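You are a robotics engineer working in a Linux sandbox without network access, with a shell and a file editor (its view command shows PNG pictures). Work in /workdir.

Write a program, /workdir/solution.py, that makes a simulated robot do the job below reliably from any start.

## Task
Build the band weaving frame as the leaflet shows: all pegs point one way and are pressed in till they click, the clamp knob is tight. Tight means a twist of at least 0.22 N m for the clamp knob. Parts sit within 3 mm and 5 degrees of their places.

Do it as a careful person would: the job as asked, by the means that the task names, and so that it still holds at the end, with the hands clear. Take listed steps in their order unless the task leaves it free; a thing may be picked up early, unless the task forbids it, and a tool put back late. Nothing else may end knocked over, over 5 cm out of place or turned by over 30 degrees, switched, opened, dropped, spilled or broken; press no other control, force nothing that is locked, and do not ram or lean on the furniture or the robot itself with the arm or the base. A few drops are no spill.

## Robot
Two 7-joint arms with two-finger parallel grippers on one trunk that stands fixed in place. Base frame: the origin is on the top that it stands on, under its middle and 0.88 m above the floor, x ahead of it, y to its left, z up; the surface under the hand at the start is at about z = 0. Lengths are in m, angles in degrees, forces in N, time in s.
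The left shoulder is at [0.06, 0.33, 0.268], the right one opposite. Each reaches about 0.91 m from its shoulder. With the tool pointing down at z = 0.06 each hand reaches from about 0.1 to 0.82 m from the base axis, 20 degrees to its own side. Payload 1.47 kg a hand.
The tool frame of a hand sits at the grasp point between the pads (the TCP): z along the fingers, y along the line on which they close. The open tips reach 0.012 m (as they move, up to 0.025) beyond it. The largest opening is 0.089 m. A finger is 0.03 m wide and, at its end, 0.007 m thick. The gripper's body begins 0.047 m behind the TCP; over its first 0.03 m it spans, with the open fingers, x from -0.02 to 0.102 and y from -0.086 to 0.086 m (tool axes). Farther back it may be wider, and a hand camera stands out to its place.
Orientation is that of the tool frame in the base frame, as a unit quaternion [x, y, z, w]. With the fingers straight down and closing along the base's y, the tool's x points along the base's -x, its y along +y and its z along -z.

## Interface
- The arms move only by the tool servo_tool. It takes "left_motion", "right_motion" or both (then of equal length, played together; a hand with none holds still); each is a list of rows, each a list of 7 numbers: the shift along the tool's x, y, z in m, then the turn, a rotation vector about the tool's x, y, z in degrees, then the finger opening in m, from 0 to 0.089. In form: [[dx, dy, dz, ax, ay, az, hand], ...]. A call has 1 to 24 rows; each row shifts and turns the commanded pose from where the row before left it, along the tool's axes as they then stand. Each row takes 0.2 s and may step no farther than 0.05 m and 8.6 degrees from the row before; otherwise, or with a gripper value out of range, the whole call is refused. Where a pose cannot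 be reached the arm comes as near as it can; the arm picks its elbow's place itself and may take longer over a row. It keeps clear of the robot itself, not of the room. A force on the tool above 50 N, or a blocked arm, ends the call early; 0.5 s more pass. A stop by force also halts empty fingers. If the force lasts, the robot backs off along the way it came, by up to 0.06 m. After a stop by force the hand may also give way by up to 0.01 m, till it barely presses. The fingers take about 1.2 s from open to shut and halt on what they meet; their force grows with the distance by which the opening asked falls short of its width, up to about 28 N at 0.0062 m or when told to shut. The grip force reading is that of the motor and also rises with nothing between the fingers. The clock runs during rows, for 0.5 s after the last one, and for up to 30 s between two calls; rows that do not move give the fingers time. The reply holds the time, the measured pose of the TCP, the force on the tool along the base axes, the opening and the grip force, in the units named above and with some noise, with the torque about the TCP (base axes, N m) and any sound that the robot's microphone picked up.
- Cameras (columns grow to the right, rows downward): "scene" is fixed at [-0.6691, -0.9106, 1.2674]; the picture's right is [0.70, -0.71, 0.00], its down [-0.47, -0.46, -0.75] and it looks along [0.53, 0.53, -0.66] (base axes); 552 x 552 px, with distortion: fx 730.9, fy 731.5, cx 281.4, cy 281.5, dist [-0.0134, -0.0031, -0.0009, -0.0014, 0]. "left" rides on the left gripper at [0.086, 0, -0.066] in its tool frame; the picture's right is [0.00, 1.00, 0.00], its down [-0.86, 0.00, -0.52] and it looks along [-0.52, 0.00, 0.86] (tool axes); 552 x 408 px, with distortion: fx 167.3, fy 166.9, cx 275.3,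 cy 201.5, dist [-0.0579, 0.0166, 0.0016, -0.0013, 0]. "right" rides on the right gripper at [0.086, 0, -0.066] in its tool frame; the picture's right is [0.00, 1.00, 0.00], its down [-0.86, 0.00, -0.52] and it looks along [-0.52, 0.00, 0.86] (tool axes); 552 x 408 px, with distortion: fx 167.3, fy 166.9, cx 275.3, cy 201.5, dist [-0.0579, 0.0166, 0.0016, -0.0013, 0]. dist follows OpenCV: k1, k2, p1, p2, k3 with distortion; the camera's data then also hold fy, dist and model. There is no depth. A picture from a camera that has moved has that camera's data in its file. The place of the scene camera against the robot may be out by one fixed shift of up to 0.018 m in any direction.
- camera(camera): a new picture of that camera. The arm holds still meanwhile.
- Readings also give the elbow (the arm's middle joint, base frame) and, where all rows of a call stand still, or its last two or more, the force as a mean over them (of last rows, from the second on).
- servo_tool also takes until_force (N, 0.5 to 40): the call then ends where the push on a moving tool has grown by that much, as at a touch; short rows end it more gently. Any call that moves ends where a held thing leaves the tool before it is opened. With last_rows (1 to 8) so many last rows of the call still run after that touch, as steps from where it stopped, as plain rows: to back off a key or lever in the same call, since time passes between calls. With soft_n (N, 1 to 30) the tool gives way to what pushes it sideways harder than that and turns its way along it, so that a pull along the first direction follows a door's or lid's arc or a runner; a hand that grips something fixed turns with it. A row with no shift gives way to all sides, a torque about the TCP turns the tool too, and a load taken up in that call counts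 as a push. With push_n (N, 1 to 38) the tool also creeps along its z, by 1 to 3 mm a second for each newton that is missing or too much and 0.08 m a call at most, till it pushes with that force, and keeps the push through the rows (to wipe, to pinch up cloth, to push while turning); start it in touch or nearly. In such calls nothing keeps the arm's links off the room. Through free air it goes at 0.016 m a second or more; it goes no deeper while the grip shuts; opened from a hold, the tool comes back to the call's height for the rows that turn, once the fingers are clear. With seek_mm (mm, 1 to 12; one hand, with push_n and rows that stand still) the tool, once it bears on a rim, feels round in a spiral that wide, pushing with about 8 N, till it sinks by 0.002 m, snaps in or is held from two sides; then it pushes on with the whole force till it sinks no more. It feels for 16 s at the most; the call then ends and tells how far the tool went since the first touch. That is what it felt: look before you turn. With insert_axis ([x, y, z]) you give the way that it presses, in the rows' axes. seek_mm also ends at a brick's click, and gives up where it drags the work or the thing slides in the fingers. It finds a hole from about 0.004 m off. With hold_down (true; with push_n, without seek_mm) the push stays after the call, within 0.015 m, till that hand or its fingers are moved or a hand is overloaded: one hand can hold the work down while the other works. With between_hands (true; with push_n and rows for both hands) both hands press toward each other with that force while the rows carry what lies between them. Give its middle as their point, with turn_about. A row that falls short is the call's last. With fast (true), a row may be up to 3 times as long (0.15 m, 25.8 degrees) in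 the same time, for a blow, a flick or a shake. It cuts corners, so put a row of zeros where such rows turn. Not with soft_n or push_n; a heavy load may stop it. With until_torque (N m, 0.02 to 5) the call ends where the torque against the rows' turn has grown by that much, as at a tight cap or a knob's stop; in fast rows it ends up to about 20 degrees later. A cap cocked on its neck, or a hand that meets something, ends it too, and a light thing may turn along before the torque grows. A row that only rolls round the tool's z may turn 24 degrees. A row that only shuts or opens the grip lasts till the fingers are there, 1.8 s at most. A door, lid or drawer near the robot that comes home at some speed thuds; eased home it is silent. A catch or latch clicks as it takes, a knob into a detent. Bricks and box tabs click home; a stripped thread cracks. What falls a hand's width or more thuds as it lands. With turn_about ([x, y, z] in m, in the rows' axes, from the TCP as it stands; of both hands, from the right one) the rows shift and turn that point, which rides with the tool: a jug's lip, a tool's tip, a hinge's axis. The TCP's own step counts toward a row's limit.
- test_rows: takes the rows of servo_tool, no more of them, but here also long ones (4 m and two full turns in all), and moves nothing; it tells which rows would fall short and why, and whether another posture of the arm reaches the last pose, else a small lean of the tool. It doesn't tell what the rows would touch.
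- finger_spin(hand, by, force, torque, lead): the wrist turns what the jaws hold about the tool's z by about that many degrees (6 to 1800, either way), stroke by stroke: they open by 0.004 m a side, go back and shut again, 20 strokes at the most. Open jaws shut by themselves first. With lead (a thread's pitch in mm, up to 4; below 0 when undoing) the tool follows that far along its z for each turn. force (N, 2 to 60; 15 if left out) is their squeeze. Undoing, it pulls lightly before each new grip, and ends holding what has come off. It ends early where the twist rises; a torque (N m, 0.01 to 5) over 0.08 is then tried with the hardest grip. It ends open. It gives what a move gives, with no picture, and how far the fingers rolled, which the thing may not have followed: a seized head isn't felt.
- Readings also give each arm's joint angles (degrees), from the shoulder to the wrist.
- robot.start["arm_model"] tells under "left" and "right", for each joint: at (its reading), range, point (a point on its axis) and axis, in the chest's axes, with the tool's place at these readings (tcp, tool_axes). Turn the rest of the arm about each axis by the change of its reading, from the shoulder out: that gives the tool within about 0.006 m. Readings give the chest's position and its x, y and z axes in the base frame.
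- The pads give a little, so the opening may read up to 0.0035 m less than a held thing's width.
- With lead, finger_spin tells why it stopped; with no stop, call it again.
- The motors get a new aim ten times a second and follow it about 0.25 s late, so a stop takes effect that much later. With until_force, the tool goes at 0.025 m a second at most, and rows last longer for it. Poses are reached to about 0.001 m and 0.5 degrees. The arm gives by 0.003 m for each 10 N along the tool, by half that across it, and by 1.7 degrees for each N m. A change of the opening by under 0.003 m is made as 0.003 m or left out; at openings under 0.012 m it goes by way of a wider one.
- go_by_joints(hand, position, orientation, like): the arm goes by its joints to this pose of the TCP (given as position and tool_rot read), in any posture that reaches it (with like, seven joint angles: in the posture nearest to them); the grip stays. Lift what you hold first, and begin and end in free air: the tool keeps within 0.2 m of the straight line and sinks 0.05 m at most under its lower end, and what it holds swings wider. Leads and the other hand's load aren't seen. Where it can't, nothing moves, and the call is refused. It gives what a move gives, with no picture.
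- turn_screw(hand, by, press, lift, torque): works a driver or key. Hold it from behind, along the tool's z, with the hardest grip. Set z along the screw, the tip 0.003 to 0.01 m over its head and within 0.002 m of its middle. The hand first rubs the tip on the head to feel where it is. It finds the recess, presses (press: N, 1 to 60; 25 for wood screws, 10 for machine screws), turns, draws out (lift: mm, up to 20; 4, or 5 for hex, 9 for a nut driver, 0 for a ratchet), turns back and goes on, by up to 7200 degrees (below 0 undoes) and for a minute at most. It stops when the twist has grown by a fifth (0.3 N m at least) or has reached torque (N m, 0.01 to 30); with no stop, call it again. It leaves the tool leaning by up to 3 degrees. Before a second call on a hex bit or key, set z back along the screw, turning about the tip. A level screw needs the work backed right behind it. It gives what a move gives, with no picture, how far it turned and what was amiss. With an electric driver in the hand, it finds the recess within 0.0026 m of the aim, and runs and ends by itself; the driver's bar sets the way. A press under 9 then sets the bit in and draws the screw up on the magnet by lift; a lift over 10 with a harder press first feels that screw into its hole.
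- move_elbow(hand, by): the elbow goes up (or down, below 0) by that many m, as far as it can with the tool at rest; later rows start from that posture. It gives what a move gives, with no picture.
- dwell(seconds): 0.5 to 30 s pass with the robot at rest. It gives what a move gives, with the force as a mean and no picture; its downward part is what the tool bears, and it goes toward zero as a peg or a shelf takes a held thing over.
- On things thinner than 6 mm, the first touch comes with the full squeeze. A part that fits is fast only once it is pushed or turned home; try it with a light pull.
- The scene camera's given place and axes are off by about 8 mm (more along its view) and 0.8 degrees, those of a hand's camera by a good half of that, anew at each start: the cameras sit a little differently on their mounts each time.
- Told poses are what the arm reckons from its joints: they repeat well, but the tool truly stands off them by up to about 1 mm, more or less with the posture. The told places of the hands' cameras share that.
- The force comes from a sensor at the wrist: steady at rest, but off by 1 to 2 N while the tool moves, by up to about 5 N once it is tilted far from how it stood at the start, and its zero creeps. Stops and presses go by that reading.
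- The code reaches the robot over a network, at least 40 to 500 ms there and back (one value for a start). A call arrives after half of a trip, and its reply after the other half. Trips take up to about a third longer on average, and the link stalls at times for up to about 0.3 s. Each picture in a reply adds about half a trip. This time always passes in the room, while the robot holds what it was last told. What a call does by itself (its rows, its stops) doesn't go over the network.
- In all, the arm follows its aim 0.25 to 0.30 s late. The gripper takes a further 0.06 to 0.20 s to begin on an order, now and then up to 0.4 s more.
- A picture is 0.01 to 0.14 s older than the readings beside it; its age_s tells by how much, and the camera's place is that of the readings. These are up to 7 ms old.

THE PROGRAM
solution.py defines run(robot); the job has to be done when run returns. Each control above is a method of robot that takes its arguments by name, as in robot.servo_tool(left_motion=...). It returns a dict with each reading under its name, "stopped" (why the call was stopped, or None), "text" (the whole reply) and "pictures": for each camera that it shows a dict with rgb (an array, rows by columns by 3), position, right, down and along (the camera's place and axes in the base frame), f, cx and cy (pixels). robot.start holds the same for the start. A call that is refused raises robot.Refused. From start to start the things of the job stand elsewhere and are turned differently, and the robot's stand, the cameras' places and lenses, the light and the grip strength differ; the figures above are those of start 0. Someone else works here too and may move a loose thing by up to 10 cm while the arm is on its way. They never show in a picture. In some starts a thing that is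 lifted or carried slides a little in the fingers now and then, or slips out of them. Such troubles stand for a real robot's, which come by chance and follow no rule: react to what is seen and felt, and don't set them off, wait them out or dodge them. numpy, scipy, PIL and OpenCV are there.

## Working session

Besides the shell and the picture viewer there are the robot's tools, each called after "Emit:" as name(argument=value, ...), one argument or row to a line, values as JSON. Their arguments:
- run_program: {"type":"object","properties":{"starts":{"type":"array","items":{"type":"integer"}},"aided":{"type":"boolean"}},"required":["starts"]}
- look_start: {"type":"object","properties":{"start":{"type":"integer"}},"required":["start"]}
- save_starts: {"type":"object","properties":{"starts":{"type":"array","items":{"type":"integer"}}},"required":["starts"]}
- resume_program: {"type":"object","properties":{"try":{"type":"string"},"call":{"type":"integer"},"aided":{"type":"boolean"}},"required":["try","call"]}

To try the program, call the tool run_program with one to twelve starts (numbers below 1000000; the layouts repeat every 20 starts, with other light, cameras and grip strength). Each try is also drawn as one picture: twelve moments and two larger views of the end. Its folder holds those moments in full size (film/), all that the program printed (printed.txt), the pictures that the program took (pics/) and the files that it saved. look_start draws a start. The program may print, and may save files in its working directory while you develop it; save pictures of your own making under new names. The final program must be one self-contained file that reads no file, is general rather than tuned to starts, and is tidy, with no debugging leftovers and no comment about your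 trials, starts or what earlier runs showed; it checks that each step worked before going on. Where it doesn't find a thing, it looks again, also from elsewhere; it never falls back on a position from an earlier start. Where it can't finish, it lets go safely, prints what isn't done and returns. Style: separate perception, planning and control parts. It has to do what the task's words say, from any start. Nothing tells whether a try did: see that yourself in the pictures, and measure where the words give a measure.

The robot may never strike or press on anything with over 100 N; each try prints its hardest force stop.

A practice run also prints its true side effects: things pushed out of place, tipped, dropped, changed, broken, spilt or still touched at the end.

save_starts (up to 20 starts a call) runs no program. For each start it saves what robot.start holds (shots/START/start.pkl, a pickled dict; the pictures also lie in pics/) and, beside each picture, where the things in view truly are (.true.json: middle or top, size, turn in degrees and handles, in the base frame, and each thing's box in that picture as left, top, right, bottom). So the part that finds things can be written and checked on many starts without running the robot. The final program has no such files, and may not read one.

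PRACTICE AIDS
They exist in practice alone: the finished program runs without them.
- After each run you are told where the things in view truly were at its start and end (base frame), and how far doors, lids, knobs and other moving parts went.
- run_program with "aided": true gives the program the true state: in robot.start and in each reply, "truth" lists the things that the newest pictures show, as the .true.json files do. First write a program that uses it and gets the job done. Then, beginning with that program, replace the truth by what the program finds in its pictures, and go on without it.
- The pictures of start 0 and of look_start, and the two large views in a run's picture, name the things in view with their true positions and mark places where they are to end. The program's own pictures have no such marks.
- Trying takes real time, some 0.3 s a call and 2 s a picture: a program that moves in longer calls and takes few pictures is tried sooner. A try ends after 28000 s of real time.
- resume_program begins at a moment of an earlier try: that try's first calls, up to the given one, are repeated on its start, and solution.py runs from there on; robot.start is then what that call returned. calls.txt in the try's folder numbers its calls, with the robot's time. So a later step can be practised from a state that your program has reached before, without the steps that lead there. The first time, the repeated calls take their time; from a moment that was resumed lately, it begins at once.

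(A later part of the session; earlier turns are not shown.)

```bash
cd /workdir && cat src/40_perception.py
```

```text
# ======================================================================================
# Perception: parts are proposed by their colours and placed by their edges
# ======================================================================================

# Redness, blueness and lightness against the table's colour, in logs: mean and spread.
COLOURS = {
    'table': ((.02, 0, -.05), (.085, .035, .4)),
    'red wood': ((.81, -.27, -.5), (.08, .08, .38)),
    'pale wood': ((.54, -.26, 0), (.05, .055, .3)),
    'dark wood': ((.58, -.1, -.8), (.07, .055, .28)),
    'brass': ((.58, -.48, -.4), (.09, .13, .35)),
    'black': ((.39, .04, -1.1), (.045, .04, .28)),
    'grey': ((.35, .03, -.25), (.045, .035, .17)),
    'paper': ((.41, -.01, .15), (.04, .04, .2))}
EDGE_STEP = 0.07
SURE = 0.68
TALLEST = 0.29

# How far a thing may be from where it is thought to be: m along and degrees about x, y, z.
ON_ITS_FLOOR = (.01, .01, .0005, .1, .1, 8)
ANYHOW = (.01, .01, .008, 8, 8, 8)
IN_THE_FINGERS = (.004, .001, .004, .6, 5, .6)
IN_ITS_MORTISE = (.0003, .0003, .001, 0.7, 0.7, 0.4)
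ON_ITS_SEAT = (.003, .003, .003, 2, 2, 2)
BETWEEN_THE_ARMS = (.0012, .0012, .0012, .2, .2, .2)
MOUNT_PLAY = (.005, .005, .005, .6, .6, .6)


@dataclass(eq=False)
class Mount:
    """How a camera truly sits, against its told place."""
    offset: np.ndarray


class View:
    """A hand camera's picture, and how far it sees before the robot is in the way."""

    def __init__(self, picture, mount, limb, limbs):
        self.mount = mount
        self.told = shift(picture['position'])
        self.told[:3, :3] = Rotation.from_matrix(
            np.array([picture['right'], picture['down'], picture['along']]).T).as_matrix()
        self.focal = np.array([picture['f'], picture['fy']])
        self.centre = np.array([picture['cx'], picture['cy']])
        self.distortion = np.array(picture['dist'], float)
        rgb = np.asarray(picture['rgb'], np.float32)
        self.size = np.array(rgb.shape[1::-1])
        self.light = np.log(rgb + 25)
        pixels = np.moveaxis(np.indices(rgb[::2, ::2, 0].shape)[::-1], 0, -1) * 2.0
        plane = cv2.undistortPoints(((pixels - self.centre) / self.focal).reshape(-1, 1, 2), np.eye(3), self.distortion)
        self.rays = unit(np.dstack([plane.reshape(pixels.shape), np.ones(pixels.shape[:2])])).astype(np.float32)
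        self.depth = self.robot_depth(limb, limbs)
        self.colours = self.classify(rgb)

    @property
    def pose(self):
        return self.told @ self.mount.offset

    @property
    def eye(self):
        return place_of(self.pose)

    def robot_depth(self, limb, limbs):
        rays, depth = self.rays, np.full(self.rays.shape[:2], 9.0)
        in_tool = inverse(limb.pose) @ self.pose
        for low, high in gripper_boxes(limb.width):
            enter, leave = box_passage(in_tool[:3, 3], rays @ in_tool[:3, :3].T, np.array(low), np.array(high))
            depth = np.where((0 < enter) & (enter < leave), np.minimum(depth, enter), depth)
        balls = np.vstack([STAND_BALLS] + [other.balls()[:len(LINK_BALLS) if other is limb else None]
                                           for other in limbs.values()])
        for centre, radius in zip(apply(inverse(self.pose), balls[:, :3]), balls[:, 3]):
            along = rays @ centre
            hit = (along > radius) & (centre @ centre - along ** 2 < radius ** 2)
            depth[hit] = np.minimum(depth[hit], along[hit] - radius / 2)
        depth = cv2.erode(depth, np.ones((2, 2)))
        return cv2.resize(depth, tuple(self.size), interpolation=cv2.INTER_NEAREST).astype(np.float32)

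    def classify(self, rgb):
        """For each colour, how surely each pixel shows it."""
        red, green, blue = np.log(cv2.GaussianBlur(rgb, (0, 0), 0.7) + 12).transpose(2, 0, 1)
        traits = np.stack([red - green, blue - green, (red + green + blue) / 3], -1)
        table = (traits[..., 0] < -0.2) & (abs(traits[..., 1] + 0.05) < 0.2) & (self.depth > 1)
        traits -= np.median(traits[table], 0) if table.sum() > 300 else (-0.39, -0.08, 5.0)
        likely = {name: np.exp(-0.5 * (((traits - mean) / spread) ** 2).sum(-1))
                  for name, (mean, spread) in COLOURS.items()}
        rivals = 0.25 * sum(likely.values()) + 0.005
        return {name: (value / (0.75 * value + rivals)).astype(np.float32) for name, value in likely.items()}

    def project(self, points):
        """Pixels of points in the room; those far outside the picture stay outside it."""
        local = apply(inverse(self.pose), points)
        x, y = (local[..., axis] / np.maximum(local[..., 2], 1e-4) for axis in (0, 1))
        square = np.minimum(x * x + y * y, 6.0)
        k1, k2, p1, p2, k3 = self.distortion
        scale = 1 + square * (k1 + square * (k2 + square * k3))
        bent = np.where(square < 6.0, 1.0, 0.0)
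        return np.stack([x * scale + bent * (2 * p1 * x * y + p2 * (square + 2 * x * x)),
                         y * scale + bent * (2 * p2 * x * y + p1 * (square + 2 * y * y))], -1) * self.focal + self.centre

    def read(self, image, pixels):
        """An image's values at pixels, zero outside it."""
        return ndimage.map_coordinates(image, [pixels[..., 1], pixels[..., 0]], order=1)

    def sees(self, points, things=(), own=None):
        """The points' pixels, and which of them neither the robot nor a thing hides."""
        pixels, eye = self.project(points), self.eye
        seen = self.read(self.depth, pixels) > np.linalg.norm(points - eye, axis=-1)
        for thing in things:
            if seen.any() and passes_near(thing, points[seen], eye):
                back = inverse(thing.pose)
                seen[seen] = ~thing.shape.hides(apply(back, points[seen]), apply(back, eye),
                                                -0.0004 if thing is own else -0.0008)
        return pixels, seen

    def find_edges(self, thing, things, reach):
        """For the thing's edge points that show: the points, the pixels of the steps in colour
        found within reach, the normals there and whether a step was found."""
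        edges = thing.shape.edges_from(apply(inverse(thing.pose), self.eye))
        points = apply(thing.pose, edges[:, :3])
        pixels, seen = self.sees(points, things, thing)
        seen &= (np.minimum(pixels, self.size - pixels) > reach + 3).all(1)
        edges, points, pixels = edges[seen], points[seen], pixels[seen]
        along = unit(self.project(apply(thing.pose, edges[:, :3] + 1e-4 * edges[:, 3:])) - pixels)
        normals = along[:, ::-1] * (1, -1)
        steps = np.arange(-reach - 1, reach + 1.01, 0.5)
        scan = pixels[:, None] + steps[:, None] * normals[:, None]
        profile = np.stack([sum(self.read(self.light[..., channel], scan + side * along[:, None])
                                for side in (-1, 0, 1)) / 3 for channel in range(3)], -1)
        slope = np.linalg.norm(profile[:, 2:] - profile[:, :-2], axis=-1)
        before, here, after = slope[:, :-2], slope[:, 1:-1], slope[:, 2:]
        clear = self.read(self.depth, scan[:, 2:-2]) > np.linalg.norm(points - self.eye, axis=1)[:, None]
        peaks = here * ((here >= before) & (here > after) & (here > EDGE_STEP) & clear)
        best = np.arange(len(pixels)), (np.sqrt(peaks) * np.exp(-0.5 * (steps[2:-2] / reach) ** 2)).argmax(1)
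        offset = steps[2:-2][best[1]] + 0.25 * (before - after)[best] / np.minimum(
            (before - 2 * here + after)[best], -1e-9)
        return edges[:, :3], pixels + offset[:, None] * normals, normals, peaks[best] > 0


def passes_near(thing, points, eye):
    enter, leave = ball_passage(points - thing.middle, eye - points, thing.shape.size / 2)
    return (np.maximum(enter, 0) < np.minimum(leave, 1)).any()


def play_of(thing, spread):
    """A thing's freedom in a fit: about its middle, its seat or the hand that holds it."""
    if thing.carrier is None:
        return thing, shift(thing.middle), spread
    return thing, thing.pose if isinstance(thing.carrier, Thing) else thing.carrier.pose, spread


def fit(views, things, plays, reaches=(6, 4, 3, 2, 1.5)):
    """Moves the plays' things, and camera mounts among them, till their edges meet the pictures'."""
    spread = np.concatenate([np.r_[play[:3], np.radians(play[3:])] for _, _, play in plays])
    moved = np.zeros(len(spread))
    shown = [thing for thing in things if any(thing.rides_on(target) for target, _, _ in plays)]
    for reach in reaches:
        found = [(view, thing, *view.find_edges(thing, things, reach)) for view in views for thing in shown]
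        for _ in range(3):
            normal, pull = np.diag(spread ** -2.0), -moved / spread ** 2
            for view, thing, local, pixels, normals, good in found:
                points = apply(thing.pose, local[good])
                nudged = view.project(points + np.vstack([np.zeros(3), 1e-5 * np.eye(3)])[:, None])
                miss, *others = ((nudged - pixels[good]) * normals[good]).sum(-1)
                slope = (np.array(others) - miss).T / 1e-5
                jacobian = np.zeros((len(points), len(spread)))
                for k, (target, frame, _) in enumerate(plays):
                    if target is view.mount or thing.rides_on(target):
                        sign, frame = (-1, view.pose) if target is view.mount else (1, frame)
                        jacobian[:, 6 * k:6 * k + 6] = sign * np.hstack(
                            [slope @ frame[:3, :3], np.cross(points - frame[:3, 3], slope) @ frame[:3, :3]])
                weighted = jacobian.T / (1 + (miss / (reach / 4)) ** 2) / max(1.0, reach / 3) ** 2
                normal += weighted @ jacobian
                pull -= weighted @ miss
            step = np.linalg.solve(normal, pull)
            moved += step
            for (target, frame, _), part in zip(plays, step.reshape(-1, 6)):
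                change = shift(part[:3]) @ spin(part[3:])
                if isinstance(target, Mount):
                    target.offset = target.offset @ change
                else:
                    target.put(frame @ change @ inverse(frame) @ target.pose, target.carrier)


@dataclass
class Evidence:
    """How many of a thing's edge points were looked for and found, how closely they lie in sum,
    and how its colours agree."""
    sought: int
    found: int
    closeness: float
    colour: float

    @property
    def agreement(self):
        return self.found / max(self.sought, 8) * min(1.0, 0.2 + self.colour)

    @property
    def weight(self):
        return (2 * self.closeness - self.sought) * self.colour


def evidence(thing, views, things):
    misses, colours = [], []
    others = [other for other in things if other is not thing]
    for view in views:
        local, found, normals, good = view.find_edges(thing, others + [thing], 1.5)
        misses.extend(np.where(good, ((view.project(apply(thing.pose, local)) - found) * normals).sum(1), np.inf))
        for colour, points in thing.shape.skin:
            pixels, seen = view.sees(apply(thing.pose, points), others)
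            colours.extend(view.read(view.colours[colour], pixels[seen]))
    return Evidence(len(misses), int(np.isfinite(misses).sum()), float(np.exp(-0.4 * np.square(misses)).sum()),
                    float(np.mean(colours)) if colours else 0.0)


def sure_of(shape):
    """The agreement that bears a thing out; other things may well hide some of a large one."""
    return 0.8 * SURE if shape.large else SURE


def best_views(views, thing, count):
    """Those views that show a thing best: whole, near and from above."""
    inner = apply(thing.pose, thing.shape.inner)
    worth = [view.sees(inner)[1].mean() ** 3 * unit(view.eye - thing.middle)[2] / np.linalg.norm(view.eye - thing.middle)
             for view in views]
    return [views[k] for k in np.argsort(worth)[::-1][:count] if worth[k] > 0]


def floor_under(x, y, things):
    """The height of the tray or the base's plate at a spot, else that of the table."""
    for thing in things:
        if thing.shape in (TRAY, BASE) and thing.shape.distance(apply(inverse(thing.pose), (x, y, 0.004))) < 0:
            return TRAY_TOP if thing.shape is TRAY else PLATE_TOP
    return 0.0


def proposals(shape, views, things, window, count):
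    """Poses within a window, clear of the things, at which the shape's colours fit the pictures."""
    cell = float(np.clip(shape.size / 45, 0.002, 0.006))
    border = int(shape.size / 2 / cell) + 8
    xs, ys = (np.arange(low - border * cell, high + border * cell, cell) for low, high in np.reshape(window, (2, 2)))
    plane = np.stack(np.meshgrid(xs, ys, [0.0], indexing='ij'), -1)[:, :, 0]
    layers = {}

    def layer(colour, height):
        level = round(height / (2 * cell))
        if (colour, level) not in layers:
            points, total, weights = plane + UP * level * 2 * cell, 0, 1e-6
            for view in views:
                pixels, seen = view.sees(points)
                away = view.eye - points
                weight = seen * (away[..., 2] / (away ** 2).sum(-1)) ** 4
                total, weights = total + weight * view.read(view.colours[colour], pixels), weights + weight
            layers[colour, level] = (total / weights).astype(np.float32)
        return layers[colour, level]

    round_part = shape in (WASHER, KNOB)
    floors = (0.0,) if shape.large else (0.0, TRAY_TOP, PLATE_TOP)
    peaks = []
    for rest, floor in product(shape.rests, floors):
        pose = shape.lying(rest, 0, 0, 0, floor)
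        half = abs(apply(pose, shape.corners)).max(0) + 2.5 * cell
        halo = outline([(x * half[0], y * half[1], floor + 0.005) for x, y in SQUARE])[::2, :3]
        if shape is LEAFLET:
            halo = apply(pose, (shape.edges[:, :3] - shape.middle) * 1.12 + shape.middle)
        marks = [(colour, apply(pose, points), 1 / len(shape.skin)) for colour, points in shape.skin]
        marks.append((shape.skin[0][0], halo, -0.8))
        for yaw in np.arange(0, 1 if round_part else 360, 6):
            score = np.zeros((len(xs) - 2 * border, len(ys) - 2 * border), np.float32)
            for colour, points, weight in marks:
                for x, y, z in apply(turn('z', yaw), points):
                    i, j = border + round(x / cell), border + round(y / cell)
                    score += weight / len(points) * layer(colour, z)[i:i + score.shape[0], j:j + score.shape[1]]
            tops = np.argwhere((score == cv2.dilate(score, np.ones((9, 9)))) & (score > 0.25))
            peaks += [(score[i, j], xs[i + border], ys[j + border], yaw, rest, floor) for i, j in tops]
    poses = []
    for _, x, y, yaw, rest, floor in sorted(peaks, key=lambda peak: -peak[0])[:3000]:
        pose = shape.lying(rest, x, y, yaw, floor if len(floors) == 1 else floor_under(x, y, things))
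        if all(np.linalg.norm(apply(pose, shape.middle) - apply(other, shape.middle)) > 8 * cell
               or angle_between(pose, other) > 30 for other in poses) and not overlaps(Thing(shape, pose), things):
            poses.append(pose)
            if len(poses) == count:
                break
    return poses


def likely_poses(shape, things):
    """Where the tray keeps a part of that shape, and where the frame takes it."""
    seats = {TRAY: {BLOCK: [shift(BLOCK_REST)], WASHER: [shift(WASHER_STAND)], KNOB: [shift(KNOB_REST)],
                    **dict.fromkeys(PEGS, [shift(cradle) for cradle in CRADLES])},
             BASE: {BLOCK: [BLOCK_SEAT], WASHER: [WASHER_SEAT], KNOB: [shift(0, 0, THREAD) @ KNOB_SEAT],
                    **{POSTS[name]: [seat] for name, seat in POST_SEAT.items()}},
             **{POSTS[name]: dict.fromkeys(PEGS, [peg_seat(height) for height in HOLES[name]]) for name in POSTS}}
    return [thing.pose @ seat for thing in things for seat in seats.get(thing.shape, {}).get(shape, [])]


def overlaps(thing, others):
    """Whether much of a thing would lie within one of the others."""
    inner = apply(thing.pose, thing.shape.inner)
    return any(np.mean(other.shape.distance(apply(inverse(other.pose), inner)) < 0) > 0.25 for other in others
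               if np.linalg.norm(other.middle - thing.middle) < (other.shape.size + thing.shape.size) / 2)


def lookalikes(thing):
    """Things that would show much the same outline: it turned over or end for end, or the other post."""
    shape = thing.shape
    if shape not in (*POSTS.values(), *PEGS):
        return []
    turns = [np.eye(4)] + [turn(axis, 180) for axis in ('z' if shape in PEGS else 'xyz')]
    return [Thing(other, thing.pose @ shift(shape.middle + UP * along) @ half_turn @ shift(-other.middle))
            for other in ([shape] if shape in PEGS else POSTS.values()) for half_turn in turns
            for along in {other.middle[2] - shape.middle[2], shape.middle[2] - other.middle[2]}]


def identify(thing, views, things):
    """The thing, or a lookalike of it that the pictures bear out better."""
    others = [other for other in things if other is not thing]
    best, most = thing, evidence(thing, views, others).weight + 2
    for rival in lookalikes(thing):
        fit(views, others + [rival], [play_of(rival, ON_ITS_FLOOR)], (3, 1.5))
        weight = evidence(rival, views, others).weight
        if weight > most:
            best, most = rival, weight
    return best


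def settle(thing, views, things):
    """Fits a loose thing as it rests, or lying anyhow if the pictures bear that out far better."""
    others = [other for other in things if other is not thing]
    large = thing.shape.large
    fit(views, others + [thing], [play_of(thing, ON_ITS_FLOOR)], (9, 7, 5, 4, 3, 2, 1.5)[0 if large else 2:])
    seen = evidence(thing, views, others)
    if not large and seen.agreement > 0.25:
        free = Thing(thing.shape, thing.pose)
        fit(views, others + [free], [play_of(free, ANYHOW)])
        freely = evidence(free, views, others)
        if (freely.closeness / max(freely.sought, 1) > seen.closeness / max(seen.sought, 1) + 0.1
                and apply(free.pose, thing.shape.edges[:, :3])[:, 2].min() > -0.004):
            thing.put(free.pose)
            return freely
    return seen


def best_fitting(shape, poses, views, things, view_count=3):
    """Fits the shape from each pose; gives the thing that the pictures bear out best, if any."""
    fitted = []
    for pose in poses:
        thing = Thing(shape, pose)
        near = best_views(views, thing, view_count)
        if near:
            seen = settle(thing, near, things)
            if seen.agreement > 0.8 * sure_of(shape) and not overlaps(thing, things):
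                fitted.append((seen.weight, thing, near))
    tried = []
    for _, thing, near in sorted(fitted, key=lambda entry: -entry[0]):
        if not overlaps(thing, tried):
            thing = identify(thing, near, things)
            if thing.shape is shape and evidence(thing, near, things).agreement > sure_of(shape):
                return thing
            tried.append(thing)
    return None


def search(shape, views, things, window, view_count=3):
    """A thing of that shape within the window (x0, x1, y0, y1), other than the known things."""
    return best_fitting(shape, proposals(shape, views, things, window, 8 if shape.large else 20),
                        views, things, view_count)


class Clutter:
    """How high unknown things reach over the table, from where the pictures show it bare.

    Near the robot, and where the arms stood, nothing is taken to be higher than TALLEST.
    Farther out, what is unseen or tall may go on up to the ceiling.
    """
    CELL = 0.008
    ORIGIN = np.array([-0.1, -0.88, 0.0])
    SIZE = (105, 221, int((TALLEST + 0.115) / CELL))

    def __init__(self, limbs):
        self.points = self.ORIGIN + self.CELL * np.moveaxis(np.indices(self.SIZE), 0, -1)
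        x, y = self.points[:, :, 0, 0], self.points[:, :, 0, 1]
        self.near = (x < 0.36) | ((abs(y) < 0.46) & (x < 0.66))
        for limb in limbs.values():
            self.near |= np.hypot(x - limb.pose[0, 3], y - limb.pose[1, 3]) < 0.19
        self.heights = np.full(self.SIZE[:2], TALLEST)
        self.distance = None

    def carve(self, views, things):
        """Takes the heights anew: no higher than the lines of sight allow and the outlines need."""
        self.heights = np.full(self.SIZE[:2], TALLEST)
        sights = [(view, *self.sight_floors(view, things)) for view in views]
        for view, floors, _ in sights:
            doubtful = self.points[..., 2] < self.heights[..., None]
            points = self.points[doubtful]
            pixels, seen = view.sees(points)
            free = np.zeros(self.SIZE, bool)
            free[doubtful] = seen & (points[:, 2] >= ndimage.map_coordinates(
                floors, pixels.T[::-1] / 2, order=0, cval=np.inf))
            self.heights = np.minimum(self.heights, np.where(free, self.points[..., 2], TALLEST).min(-1))
        self.heights[self.heights <= self.CELL] = 0
        for thing in things:
            self.heights[self.footprint(thing)] = 0
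        roof = cv2.dilate(self.heights, np.ones((3, 3)))
        blobs, count = ndimage.label(roof)
        needed = np.zeros(count + 1)
        for view, _, strange in sights:
            rays = view.rays[strange] @ view.pose[:3, :3].T
            rays, levels = rays[rays[:, 2] < -0.35], self.points[0, 0, :, 2]
            along = view.eye[:2] + (rays[:, :2] / rays[:, 2:])[:, None] * (levels - view.eye[2])[:, None]
            i, j = np.clip(np.round((along - self.ORIGIN[:2]) / self.CELL), 0, np.subtract(self.SIZE[:2], 1)
                           ).astype(int).transpose(2, 0, 1)
            inside = levels < roof[i, j]
            first = inside.argmax(1)
            met = blobs[i, j][np.arange(len(rays)), first] * inside.any(1)
            for blob in np.unique(met):
                needed[blob] = max(needed[blob], np.percentile(levels[first[met == blob]], 97))
        needed[blobs[self.heights == TALLEST]] = TALLEST
        self.heights = np.minimum(self.heights, needed[blobs] + 0.018)
        self.distance = None

    @staticmethod
    def sight_floors(view, things):
        """The height down to which each pixel's line of sight is free, and the pixels that
        show neither the table nor a known thing nor the robot."""
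        bare = cv2.morphologyEx((view.colours['table'] > 0.3).astype(np.uint8), cv2.MORPH_CLOSE, np.ones((3, 3)))
        bare = cv2.erode(bare, np.ones((2, 2)))[::2, ::2] > 0
        floors, strange = np.where(bare, 0, np.inf), ~bare & (view.depth[::2, ::2] > 1)
        for thing in things:
            local = inverse(thing.pose) @ view.pose
            alike = sum(view.colours[colour][::2, ::2] for colour, _ in thing.shape.skin) > 0.5
            for low, high in thing.shape.solids[:3]:
                enter, leave = box_passage(local[:3, 3], view.rays @ local[:3, :3].T, low - 0.003, high + 0.003)
                met = (0 < enter) & (enter < leave)
                strange &= ~met
                height = view.eye[2] + enter * (view.rays @ view.pose[2, :3])
                floors = np.where(met & alike & ~bare, np.where(floors < 1, np.maximum(floors, height), height), floors)
        return floors, strange

    def footprint(self, thing):
        """The cells under and right beside a thing."""
        cells = np.round((apply(thing.pose, thing.shape.corners) - self.ORIGIN) / self.CELL).astype(np.int32)
        cover = np.zeros(self.SIZE[:2], np.uint8)
        cv2.fillConvexPoly(cover, cv2.convexHull(cells[:, [1, 0]].copy()), 1)
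        return cv2.dilate(cover, np.ones((3, 3))) > 0

    def gap(self, points):
        """The distance of points from the clutter, below zero inside it."""
        if self.distance is None:
            heights = np.where(~self.near & (self.heights > 0.1), np.inf, self.heights)
            solid = self.points[..., 2] < heights[..., None]
            self.distance = self.CELL * np.where(solid, 0.5 - ndimage.distance_transform_edt(solid),
                                                 ndimage.distance_transform_edt(~solid) - 0.5)
        cells = np.moveaxis((points - self.ORIGIN) / self.CELL, -1, 0)
        return ndimage.map_coordinates(self.distance, cells, order=1, mode='nearest')
```

```bash
cd /workdir && cat src/50_planning.py
```

```text
# ======================================================================================
# Planning
# ======================================================================================

TRAVEL_GAP, WIDE_MARGIN = 0.014, 0.022
REST = np.array([-62.0, -30, 0, 118, 0, 92, 0])
JOINT_WEIGHT = np.array([1, 1, 0.7, 0.8, 0.5, 0.5, 0.3])


@dataclass(eq=False)
class Limb:
    """What the planner knows of an arm; what it holds rides on it. Its trail lists the postures
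    that it has lately come through."""
    chain: Chain
    joints: np.ndarray
    width: float
    pose: np.ndarray
    trail: list = field(default_factory=list)

    @property
    def hand(self):
        return self.chain.hand

    def balls(self):
        centres, tool = self.chain.body(self.joints)
        hand = np.vstack([HOUSING_BALLS, finger_balls(self.width)])
        return np.vstack([np.c_[centres[0], self.chain.radii],
                          np.c_[apply(tool[0], hand[:, :3]), hand[:, 3]]])


class Room:
    """All that stands in the way: things, the clutter about them, and the robot.

    Postures at which an arm has had trouble are shunned from then on.
    """

    def __init__(self, limbs):
        self.limbs = limbs
        self.things, self.lost = [], []
        self.shunned = {limb: np.empty((0, 7)) for limb in limbs.values()}
        self.clutter = Clutter(limbs)

    def of_shape(self, shape):
        return [thing for thing in self.things if thing.shape is shape]

    def lose(self, thing):
        """Takes a thing off the list, and keeps in mind where it was last."""
        thing.put(thing.pose)
        self.things.remove(thing)
        self.lost.append(thing)

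    def shun(self, course):
        if course is not None:
            self.shunned[course.limb] = np.vstack([self.shunned[course.limb], course.joints[-1]])

    def other(self, limb):
        return next(other for other in self.limbs.values() if other is not limb)

    def standing(self):
        return [thing for thing in self.things if not isinstance(thing.carrier, Limb)]

    def held_by(self, limb):
        return next((thing for thing in self.things if thing.carrier is limb), None)

    def load_of(self, limb):
        held = self.held_by(limb)
        return None if held is None else load_balls(held.shape, inverse(held.offset))

    def gap(self, centres, radii, things, floor=True):
        """The least gap from each set of balls to the table, the clutter and the things."""
        gaps = np.minimum(centres[..., 2] if floor else 1.0, self.clutter.gap(centres)) - radii
        radii = np.broadcast_to(radii, gaps.shape)
        for thing in things:
            local = apply(inverse(thing.pose), centres)
            near = box_distance(local, thing.shape.low, thing.shape.high) - radii < 0.04
            if near.any():
                gaps[near] = np.minimum(gaps[near], thing.shape.distance(local[near]) - radii[near])
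        return np.minimum(gaps.min(-1), 0.04)

    def hand_gap(self, tools, width, load=None, touched=(), without=()):
        """The gap around a hand at these poses; its fingers may meet the touched things."""
        things = [thing for thing in self.standing() if thing not in without]
        others = [thing for thing in things if thing not in touched]
        sets = [(HOUSING_BALLS + (0, 0, 0, 0.002), things), (finger_balls(width), others)]
        if load is not None:
            sets.append((load, others))
        return np.min([self.gap(spread(tools, balls), balls[:, 3], among) for balls, among in sets], 0)

    def arm_gap(self, limb, joints, width, load=None, without=(), partner=None):
        """The gap around an arm's links, and from its hand and load to the robot; partner gives
        the other arm's balls, if it is not to stay as it is."""
        centres, tools = limb.chain.body(joints)
        links, radii = limb.chain.links, limb.chain.radii
        things = [thing for thing in self.standing() if thing not in without]
        gaps = self.gap(centres[:, links > 2], radii[links > 2] + 0.004, things)
        hand = np.vstack([HOUSING_BALLS[::3], HOUSING_BALLS[48:], finger_balls(width)[::2]]
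                         + ([] if load is None else [load]))
        hand_centres = spread(tools, hand)
        fixed = np.vstack([STAND_BALLS, self.other(limb).balls() if partner is None else partner])
        moving = np.concatenate([centres[:, links > 1], hand_centres], 1)
        pairs = [(moving, np.r_[radii[links > 1], hand[:, 3]], fixed[None, :, :3], fixed[:, 3] + 0.004),
                 (centres[:, links > 4], radii[links > 4] - 0.012, centres[:, links < 3], radii[links < 3]),
                 (hand_centres, hand[:, 3], centres[:, links < 6], radii[links < 6])]
        for a, a_radii, b, b_radii in pairs:
            square = (a * a).sum(-1)[:, :, None] + (b * b).sum(-1)[:, None] - 2 * a @ b.transpose(0, 2, 1)
            apart = np.sqrt(np.maximum(square, 0)) - a_radii[:, None] - b_radii
            gaps = np.minimum(gaps, apart.min((1, 2)))
        return gaps


def spread(tools, balls):
    return np.einsum('nij,kj->nki', tools[:, :3, :3], balls[:, :3]) + tools[:, None, :3, 3]


def load_balls(shape, grip):
    """A held part's balls in the tool's frame; grip is the tool's pose in the part's."""
    return np.c_[apply(inverse(grip), shape.balls[:, :3]), shape.balls[:, 3]]


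@dataclass(eq=False)
class Course:
    """A hand's straight way from a hover pose in free air to its work, the last pose."""
    poses: list
    width: float
    cost: float = 0.0
    load: np.ndarray = None
    thing: Thing = None
    grip: object = None
    twin: np.ndarray = None
    seat: object = None
    limb: Limb = None
    joints: np.ndarray = None

    def tool_at(self, out):
        """The tool's pose that has the held thing so far out of its seat, as both are known now."""
        return shift(self.seat.outward * out) @ self.seat.pose @ self.twin @ inverse(self.thing.offset)

    @property
    def out(self):
        return (place_of(self.limb.pose) - place_of(self.tool_at(0))) @ self.seat.outward

    def swept(self):
        """The arm's balls at its work and just before."""
        return np.vstack([replace_posture(self.limb, joints, self.width).balls() for joints in self.joints[[1, -1]]])


def replace_posture(limb, joints, width):
    return Limb(limb.chain, np.array(joints, float), width, limb.chain.pose(joints))


def posture_cost(chain, joints):
    """Higher near the joints' ends, with the elbow aside and with the wrist bent back."""
    slack = np.minimum(joints - chain.low, chain.high - joints) - JOINT_MARGIN
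    cramped = np.maximum(0, 1 - slack / (25, 25, 25, 8, 25, 15, 20)) ** 2
    return (0.6 * cramped.sum(-1) + 0.3 * (joints[..., 2] / 60) ** 2 + 0.1 * (joints[..., 4] / 90) ** 2
            + 0.7 * np.clip((20 - joints[..., 5]) / 20, 0, 1))


def workable(room, limb, courses, touched=(), without=(), partner=None):
    """Those of the courses that the arm can follow clear of everything, cheapest first."""
    chain, kept = limb.chain, []
    for course in courses:
        poses = np.array(course.poses)
        span = np.linalg.norm(poses[:, :3, 3] - 0.247 * poses[:, :3, 2] - chain.shoulder, axis=1)
        if span.max() > 0.73 or span.min() < 0.12:
            continue
        if room.hand_gap(poses, course.width, course.load, touched, without).min() < 0:
            continue
        hovers = np.array([shift(0, 0, rise) @ poses[0] for rise in np.arange(0, 0.17, 0.02)])
        gaps = room.hand_gap(hovers, course.width, course.load, (), without)
        first = int(np.argmax(gaps >= TRAVEL_GAP))
        if gaps[first] >= TRAVEL_GAP and gaps[:first + 1].min() > 0:
            kept.append(replace(course, poses=[hovers[first], *course.poses]))
    if not kept:
        return []
    seeds = np.array([chain.seeds(course.poses[-1]) for course in kept])
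    owner = np.repeat(np.arange(len(kept)), seeds.shape[1])
    poses = np.array([course.poses for course in kept])
    joints, reached = chain.solve(poses[owner, -1], seeds.reshape(-1, 7))
    _, distinct = np.unique(np.c_[owner, np.round(joints / 20)][reached], axis=0, return_index=True)
    owner, track = owner[reached][distinct], joints[reached][distinct][:, None]
    for k in range(poses.shape[1] - 2, -1, -1):
        if len(owner):
            joints, reached = chain.solve(poses[owner, k], track[:, 0], settle=False)
            reached &= abs(joints - track[:, 0]).max(1) < 45
            owner, track = owner[reached], np.concatenate([joints[:, None], track], 1)[reached]
    found = []
    for index in np.unique(owner):
        course, tracks = kept[index], track[owner == index]
        gaps = room.arm_gap(limb, tracks.reshape(-1, 7), course.width, course.load, without, partner)
        gaps = gaps.reshape(len(tracks), -1)
        costs = posture_cost(chain, tracks).max(1) + 1.2 * np.maximum(0, 1 - gaps.min(1) / 0.03) ** 1.5
        costs += 0.8 * (abs(tracks[:, -1:] - room.shunned[limb]).max(2) < 12).sum(1)
        costs[(gaps.min(1) < 0.003) | (gaps[:, 0] < 0.008)] = np.inf
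        if np.isfinite(costs.min()):
            found.append(replace(course, limb=limb, joints=tracks[costs.argmin()],
                                 cost=course.cost + costs.min()))
    return sorted(found, key=lambda course: course.cost)


def spans(a, b):
    """The lengths of the ways from each of the postures a to each of b."""
    return np.linalg.norm((a[:, None] - b) * JOINT_WEIGHT, axis=2)


class Pathfinder:
    """Finds postures that lead an arm to a goal, keeping a wide margin where there is room for one."""

    def __init__(self, room, limb, goal, rng, barred=()):
        self.room, self.limb, self.rng, self.barred = room, limb, rng, barred
        self.load, self.margin = room.load_of(limb), WIDE_MARGIN
        self.ends = np.array([limb.joints, goal])
        self.end_gaps = self.gaps(self.ends)

    def gaps(self, joints):
        room, limb = self.room, self.limb
        tools = limb.chain.frames(joints)[:, 7] @ limb.chain.tool
        return np.min([0.6 - tools[:, 2, 3], 0.15 - tools[:, 2, 2], room.hand_gap(tools, limb.width, self.load),
                       room.arm_gap(limb, joints, limb.width, self.load)], 0)

    def clear(self, joints):
        """Which postures keep the margin, or near the ends as much of it as the ends allow."""
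        away = abs(joints[:, None] - self.ends).max(2)
        fine = self.gaps(joints) >= np.minimum(self.margin, (self.end_gaps - 0.004 + 0.0005 * away).min(1))
        for posture in self.barred:
            fine &= abs(joints - posture).max(1) > 5
        return fine

    def passable(self, a, b):
        steps = np.linspace(a, b, int(np.linalg.norm((b - a) * JOINT_WEIGHT) / 1.5) + 3)
        return self.clear(steps[::5]).all() and self.clear(steps).all()

    def allowed(self, joints):
        return np.clip(joints, self.limb.chain.low + JOINT_MARGIN, self.limb.chain.high - JOINT_MARGIN)

    def through(self, nodes):
        """The shortest way by some of these postures, checking stretches as they are needed."""
        nodes = np.vstack([self.ends, nodes[self.clear(nodes)]])
        lengths, proven = spans(nodes, nodes) + 10, set()
        for _ in range(150):
            _, before = dijkstra(lengths, indices=1, return_predecessors=True)
            if before[0] < 0:
                break
            way = [0]
            while way[-1] != 1:
                way.append(before[way[-1]])
            for a, b in zip(way, way[1:]):
                if (a, b) not in proven and not self.passable(nodes[a], nodes[b]):
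                    lengths[a, b] = lengths[b, a] = 0
                    break
                proven.add((a, b))
            else:
                return list(nodes[way[1:]])
        return None

    def sprout(self, tree, hints):
        """Adds branches to a tree of ways: toward the hints, and anywhere from where it is thin."""
        tips = np.array([way[-1] for way in tree])
        thin = (spans(tips, tips) < 20).sum(1) ** -2.0
        stems = np.r_[spans(hints, tips).argmin(1), self.rng.choice(len(tips), 24, p=thin / thin.sum())]
        aims = np.vstack([hints, self.allowed(tips[stems[len(hints):]] + self.rng.normal(size=(24, 7)) * 15)])
        shares = np.arange(1, 16) * 1.5 / np.linalg.norm((aims - tips[stems]) * JOINT_WEIGHT + 1e-6, axis=1)[:, None]
        steps = tips[stems, None] + np.minimum(shares, 1)[..., None] * (aims - tips[stems])[:, None]
        reached = self.clear(steps.reshape(-1, 7)).reshape(shares.shape).cumprod(1).sum(1)
        tree += [tree[stem] + [line[count - 1]] for stem, line, count in zip(stems, steps, reached)
                 if count > 1 and spans(line[[count - 1]], tips).min() > 2]

    def through_narrows(self, known, rounds):
        """A way where two trees meet that grow from the ends."""
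        trees, tried = ([[self.ends[0]]], [[self.ends[1]]]), set()
        for _ in range(rounds):
            for tree, rival in (trees, trees[::-1]):
                hints = np.vstack([known, [way[-1] for way in rival]])
                self.sprout(tree, hints[self.rng.permutation(len(hints))[:8]])
            apart = spans(*(np.array([way[-1] for way in tree]) for tree in trees))
            pairs = [(a, apart[a].argmin()) for a in np.argsort(apart.min(1))]
            for a, b in [pair for pair in pairs if pair not in tried][:5]:
                tried.add((a, b))
                if self.passable(trees[0][a][-1], trees[1][b][-1]):
                    return self.straightened(trees[0][a] + trees[1][b][::-1])
        return None

    def straightened(self, way):
        kept = [0]
        while kept[-1] < len(way) - 1:
            kept.append(next(k for k in range(len(way) - 1, kept[-1], -1)
                             if k == kept[-1] + 1 or self.passable(way[kept[-1]], way[k])))
        return [way[k] for k in kept[1:]]

    def find(self):
        chain, ends = self.limb.chain, self.ends
        if self.passable(*ends):
            return [ends[1]]
        rises = (0.05, 0.1, 0.16, 0.24)
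        raised, reached = chain.solve(np.array([shift(0, 0, rise) @ chain.pose(end) for end in ends for rise in rises]),
                                      np.repeat(ends, len(rises), 0), settle=False)
        known, way = np.vstack([raised[reached], REST, *self.limb.trail]), None
        for scatter, count in ((0, 0), (12, 50), (25, 100)):
            nodes = ends[0] + self.rng.uniform(size=(count, 1)) * (ends[1] - ends[0])
            nodes += (self.rng.normal(size=(count, 7)) + (0, -0.5, 0, -0.5, 0, 0.5, 0)) * scatter
            way = way or self.through(np.vstack([known, self.allowed(nodes)]))
        for margin, rounds in ((0.016, 20), (0.009, 45)):
            if way is None:
                self.margin = margin
                way = self.through(known) or self.through_narrows(known, rounds)
        if way is None:
            raise NoWay(f'the {self.limb.hand} arm finds no clear way')
        return way


def way_out(room, limb):
    """The end of the straight move that best takes a hand from its work into free air."""
    load, back = room.load_of(limb), -limb.pose[:3, 2]
    if room.hand_gap(limb.pose[None], limb.width, load)[0] >= TRAVEL_GAP - 0.002:
        return None
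    ways = [UP, back, UP + back, back * (1, 1, 0), *ring(UP * 0.6, UP, 1.0, 8)[:, :3]]
    lengths = np.arange(0, 0.17, 0.008)
    best, least = None, np.inf
    for rank, way in enumerate(unit(np.array(ways))):
        poses = np.array([shift(way * length) @ limb.pose for length in lengths])
        joints, reached = limb.chain.solve(poses, np.tile(limb.joints, (len(poses), 1)), settle=False)
        hand = room.hand_gap(poses, limb.width, load)
        gaps = np.array([hand, room.arm_gap(limb, joints, limb.width, load)])
        closer = np.maximum(0, np.minimum(gaps[:, :1], 0.005) - gaps).max(0)
        costs = (lengths + 0.004 * rank + 40 * np.maximum.accumulate(closer)
                 + 15 * np.maximum(0, TRAVEL_GAP + 0.004 - hand) + np.cumsum(~reached))
        if costs[1:].min() < least:
            best, least = poses[1 + costs[1:].argmin()], costs[1:].min()
    return best
```

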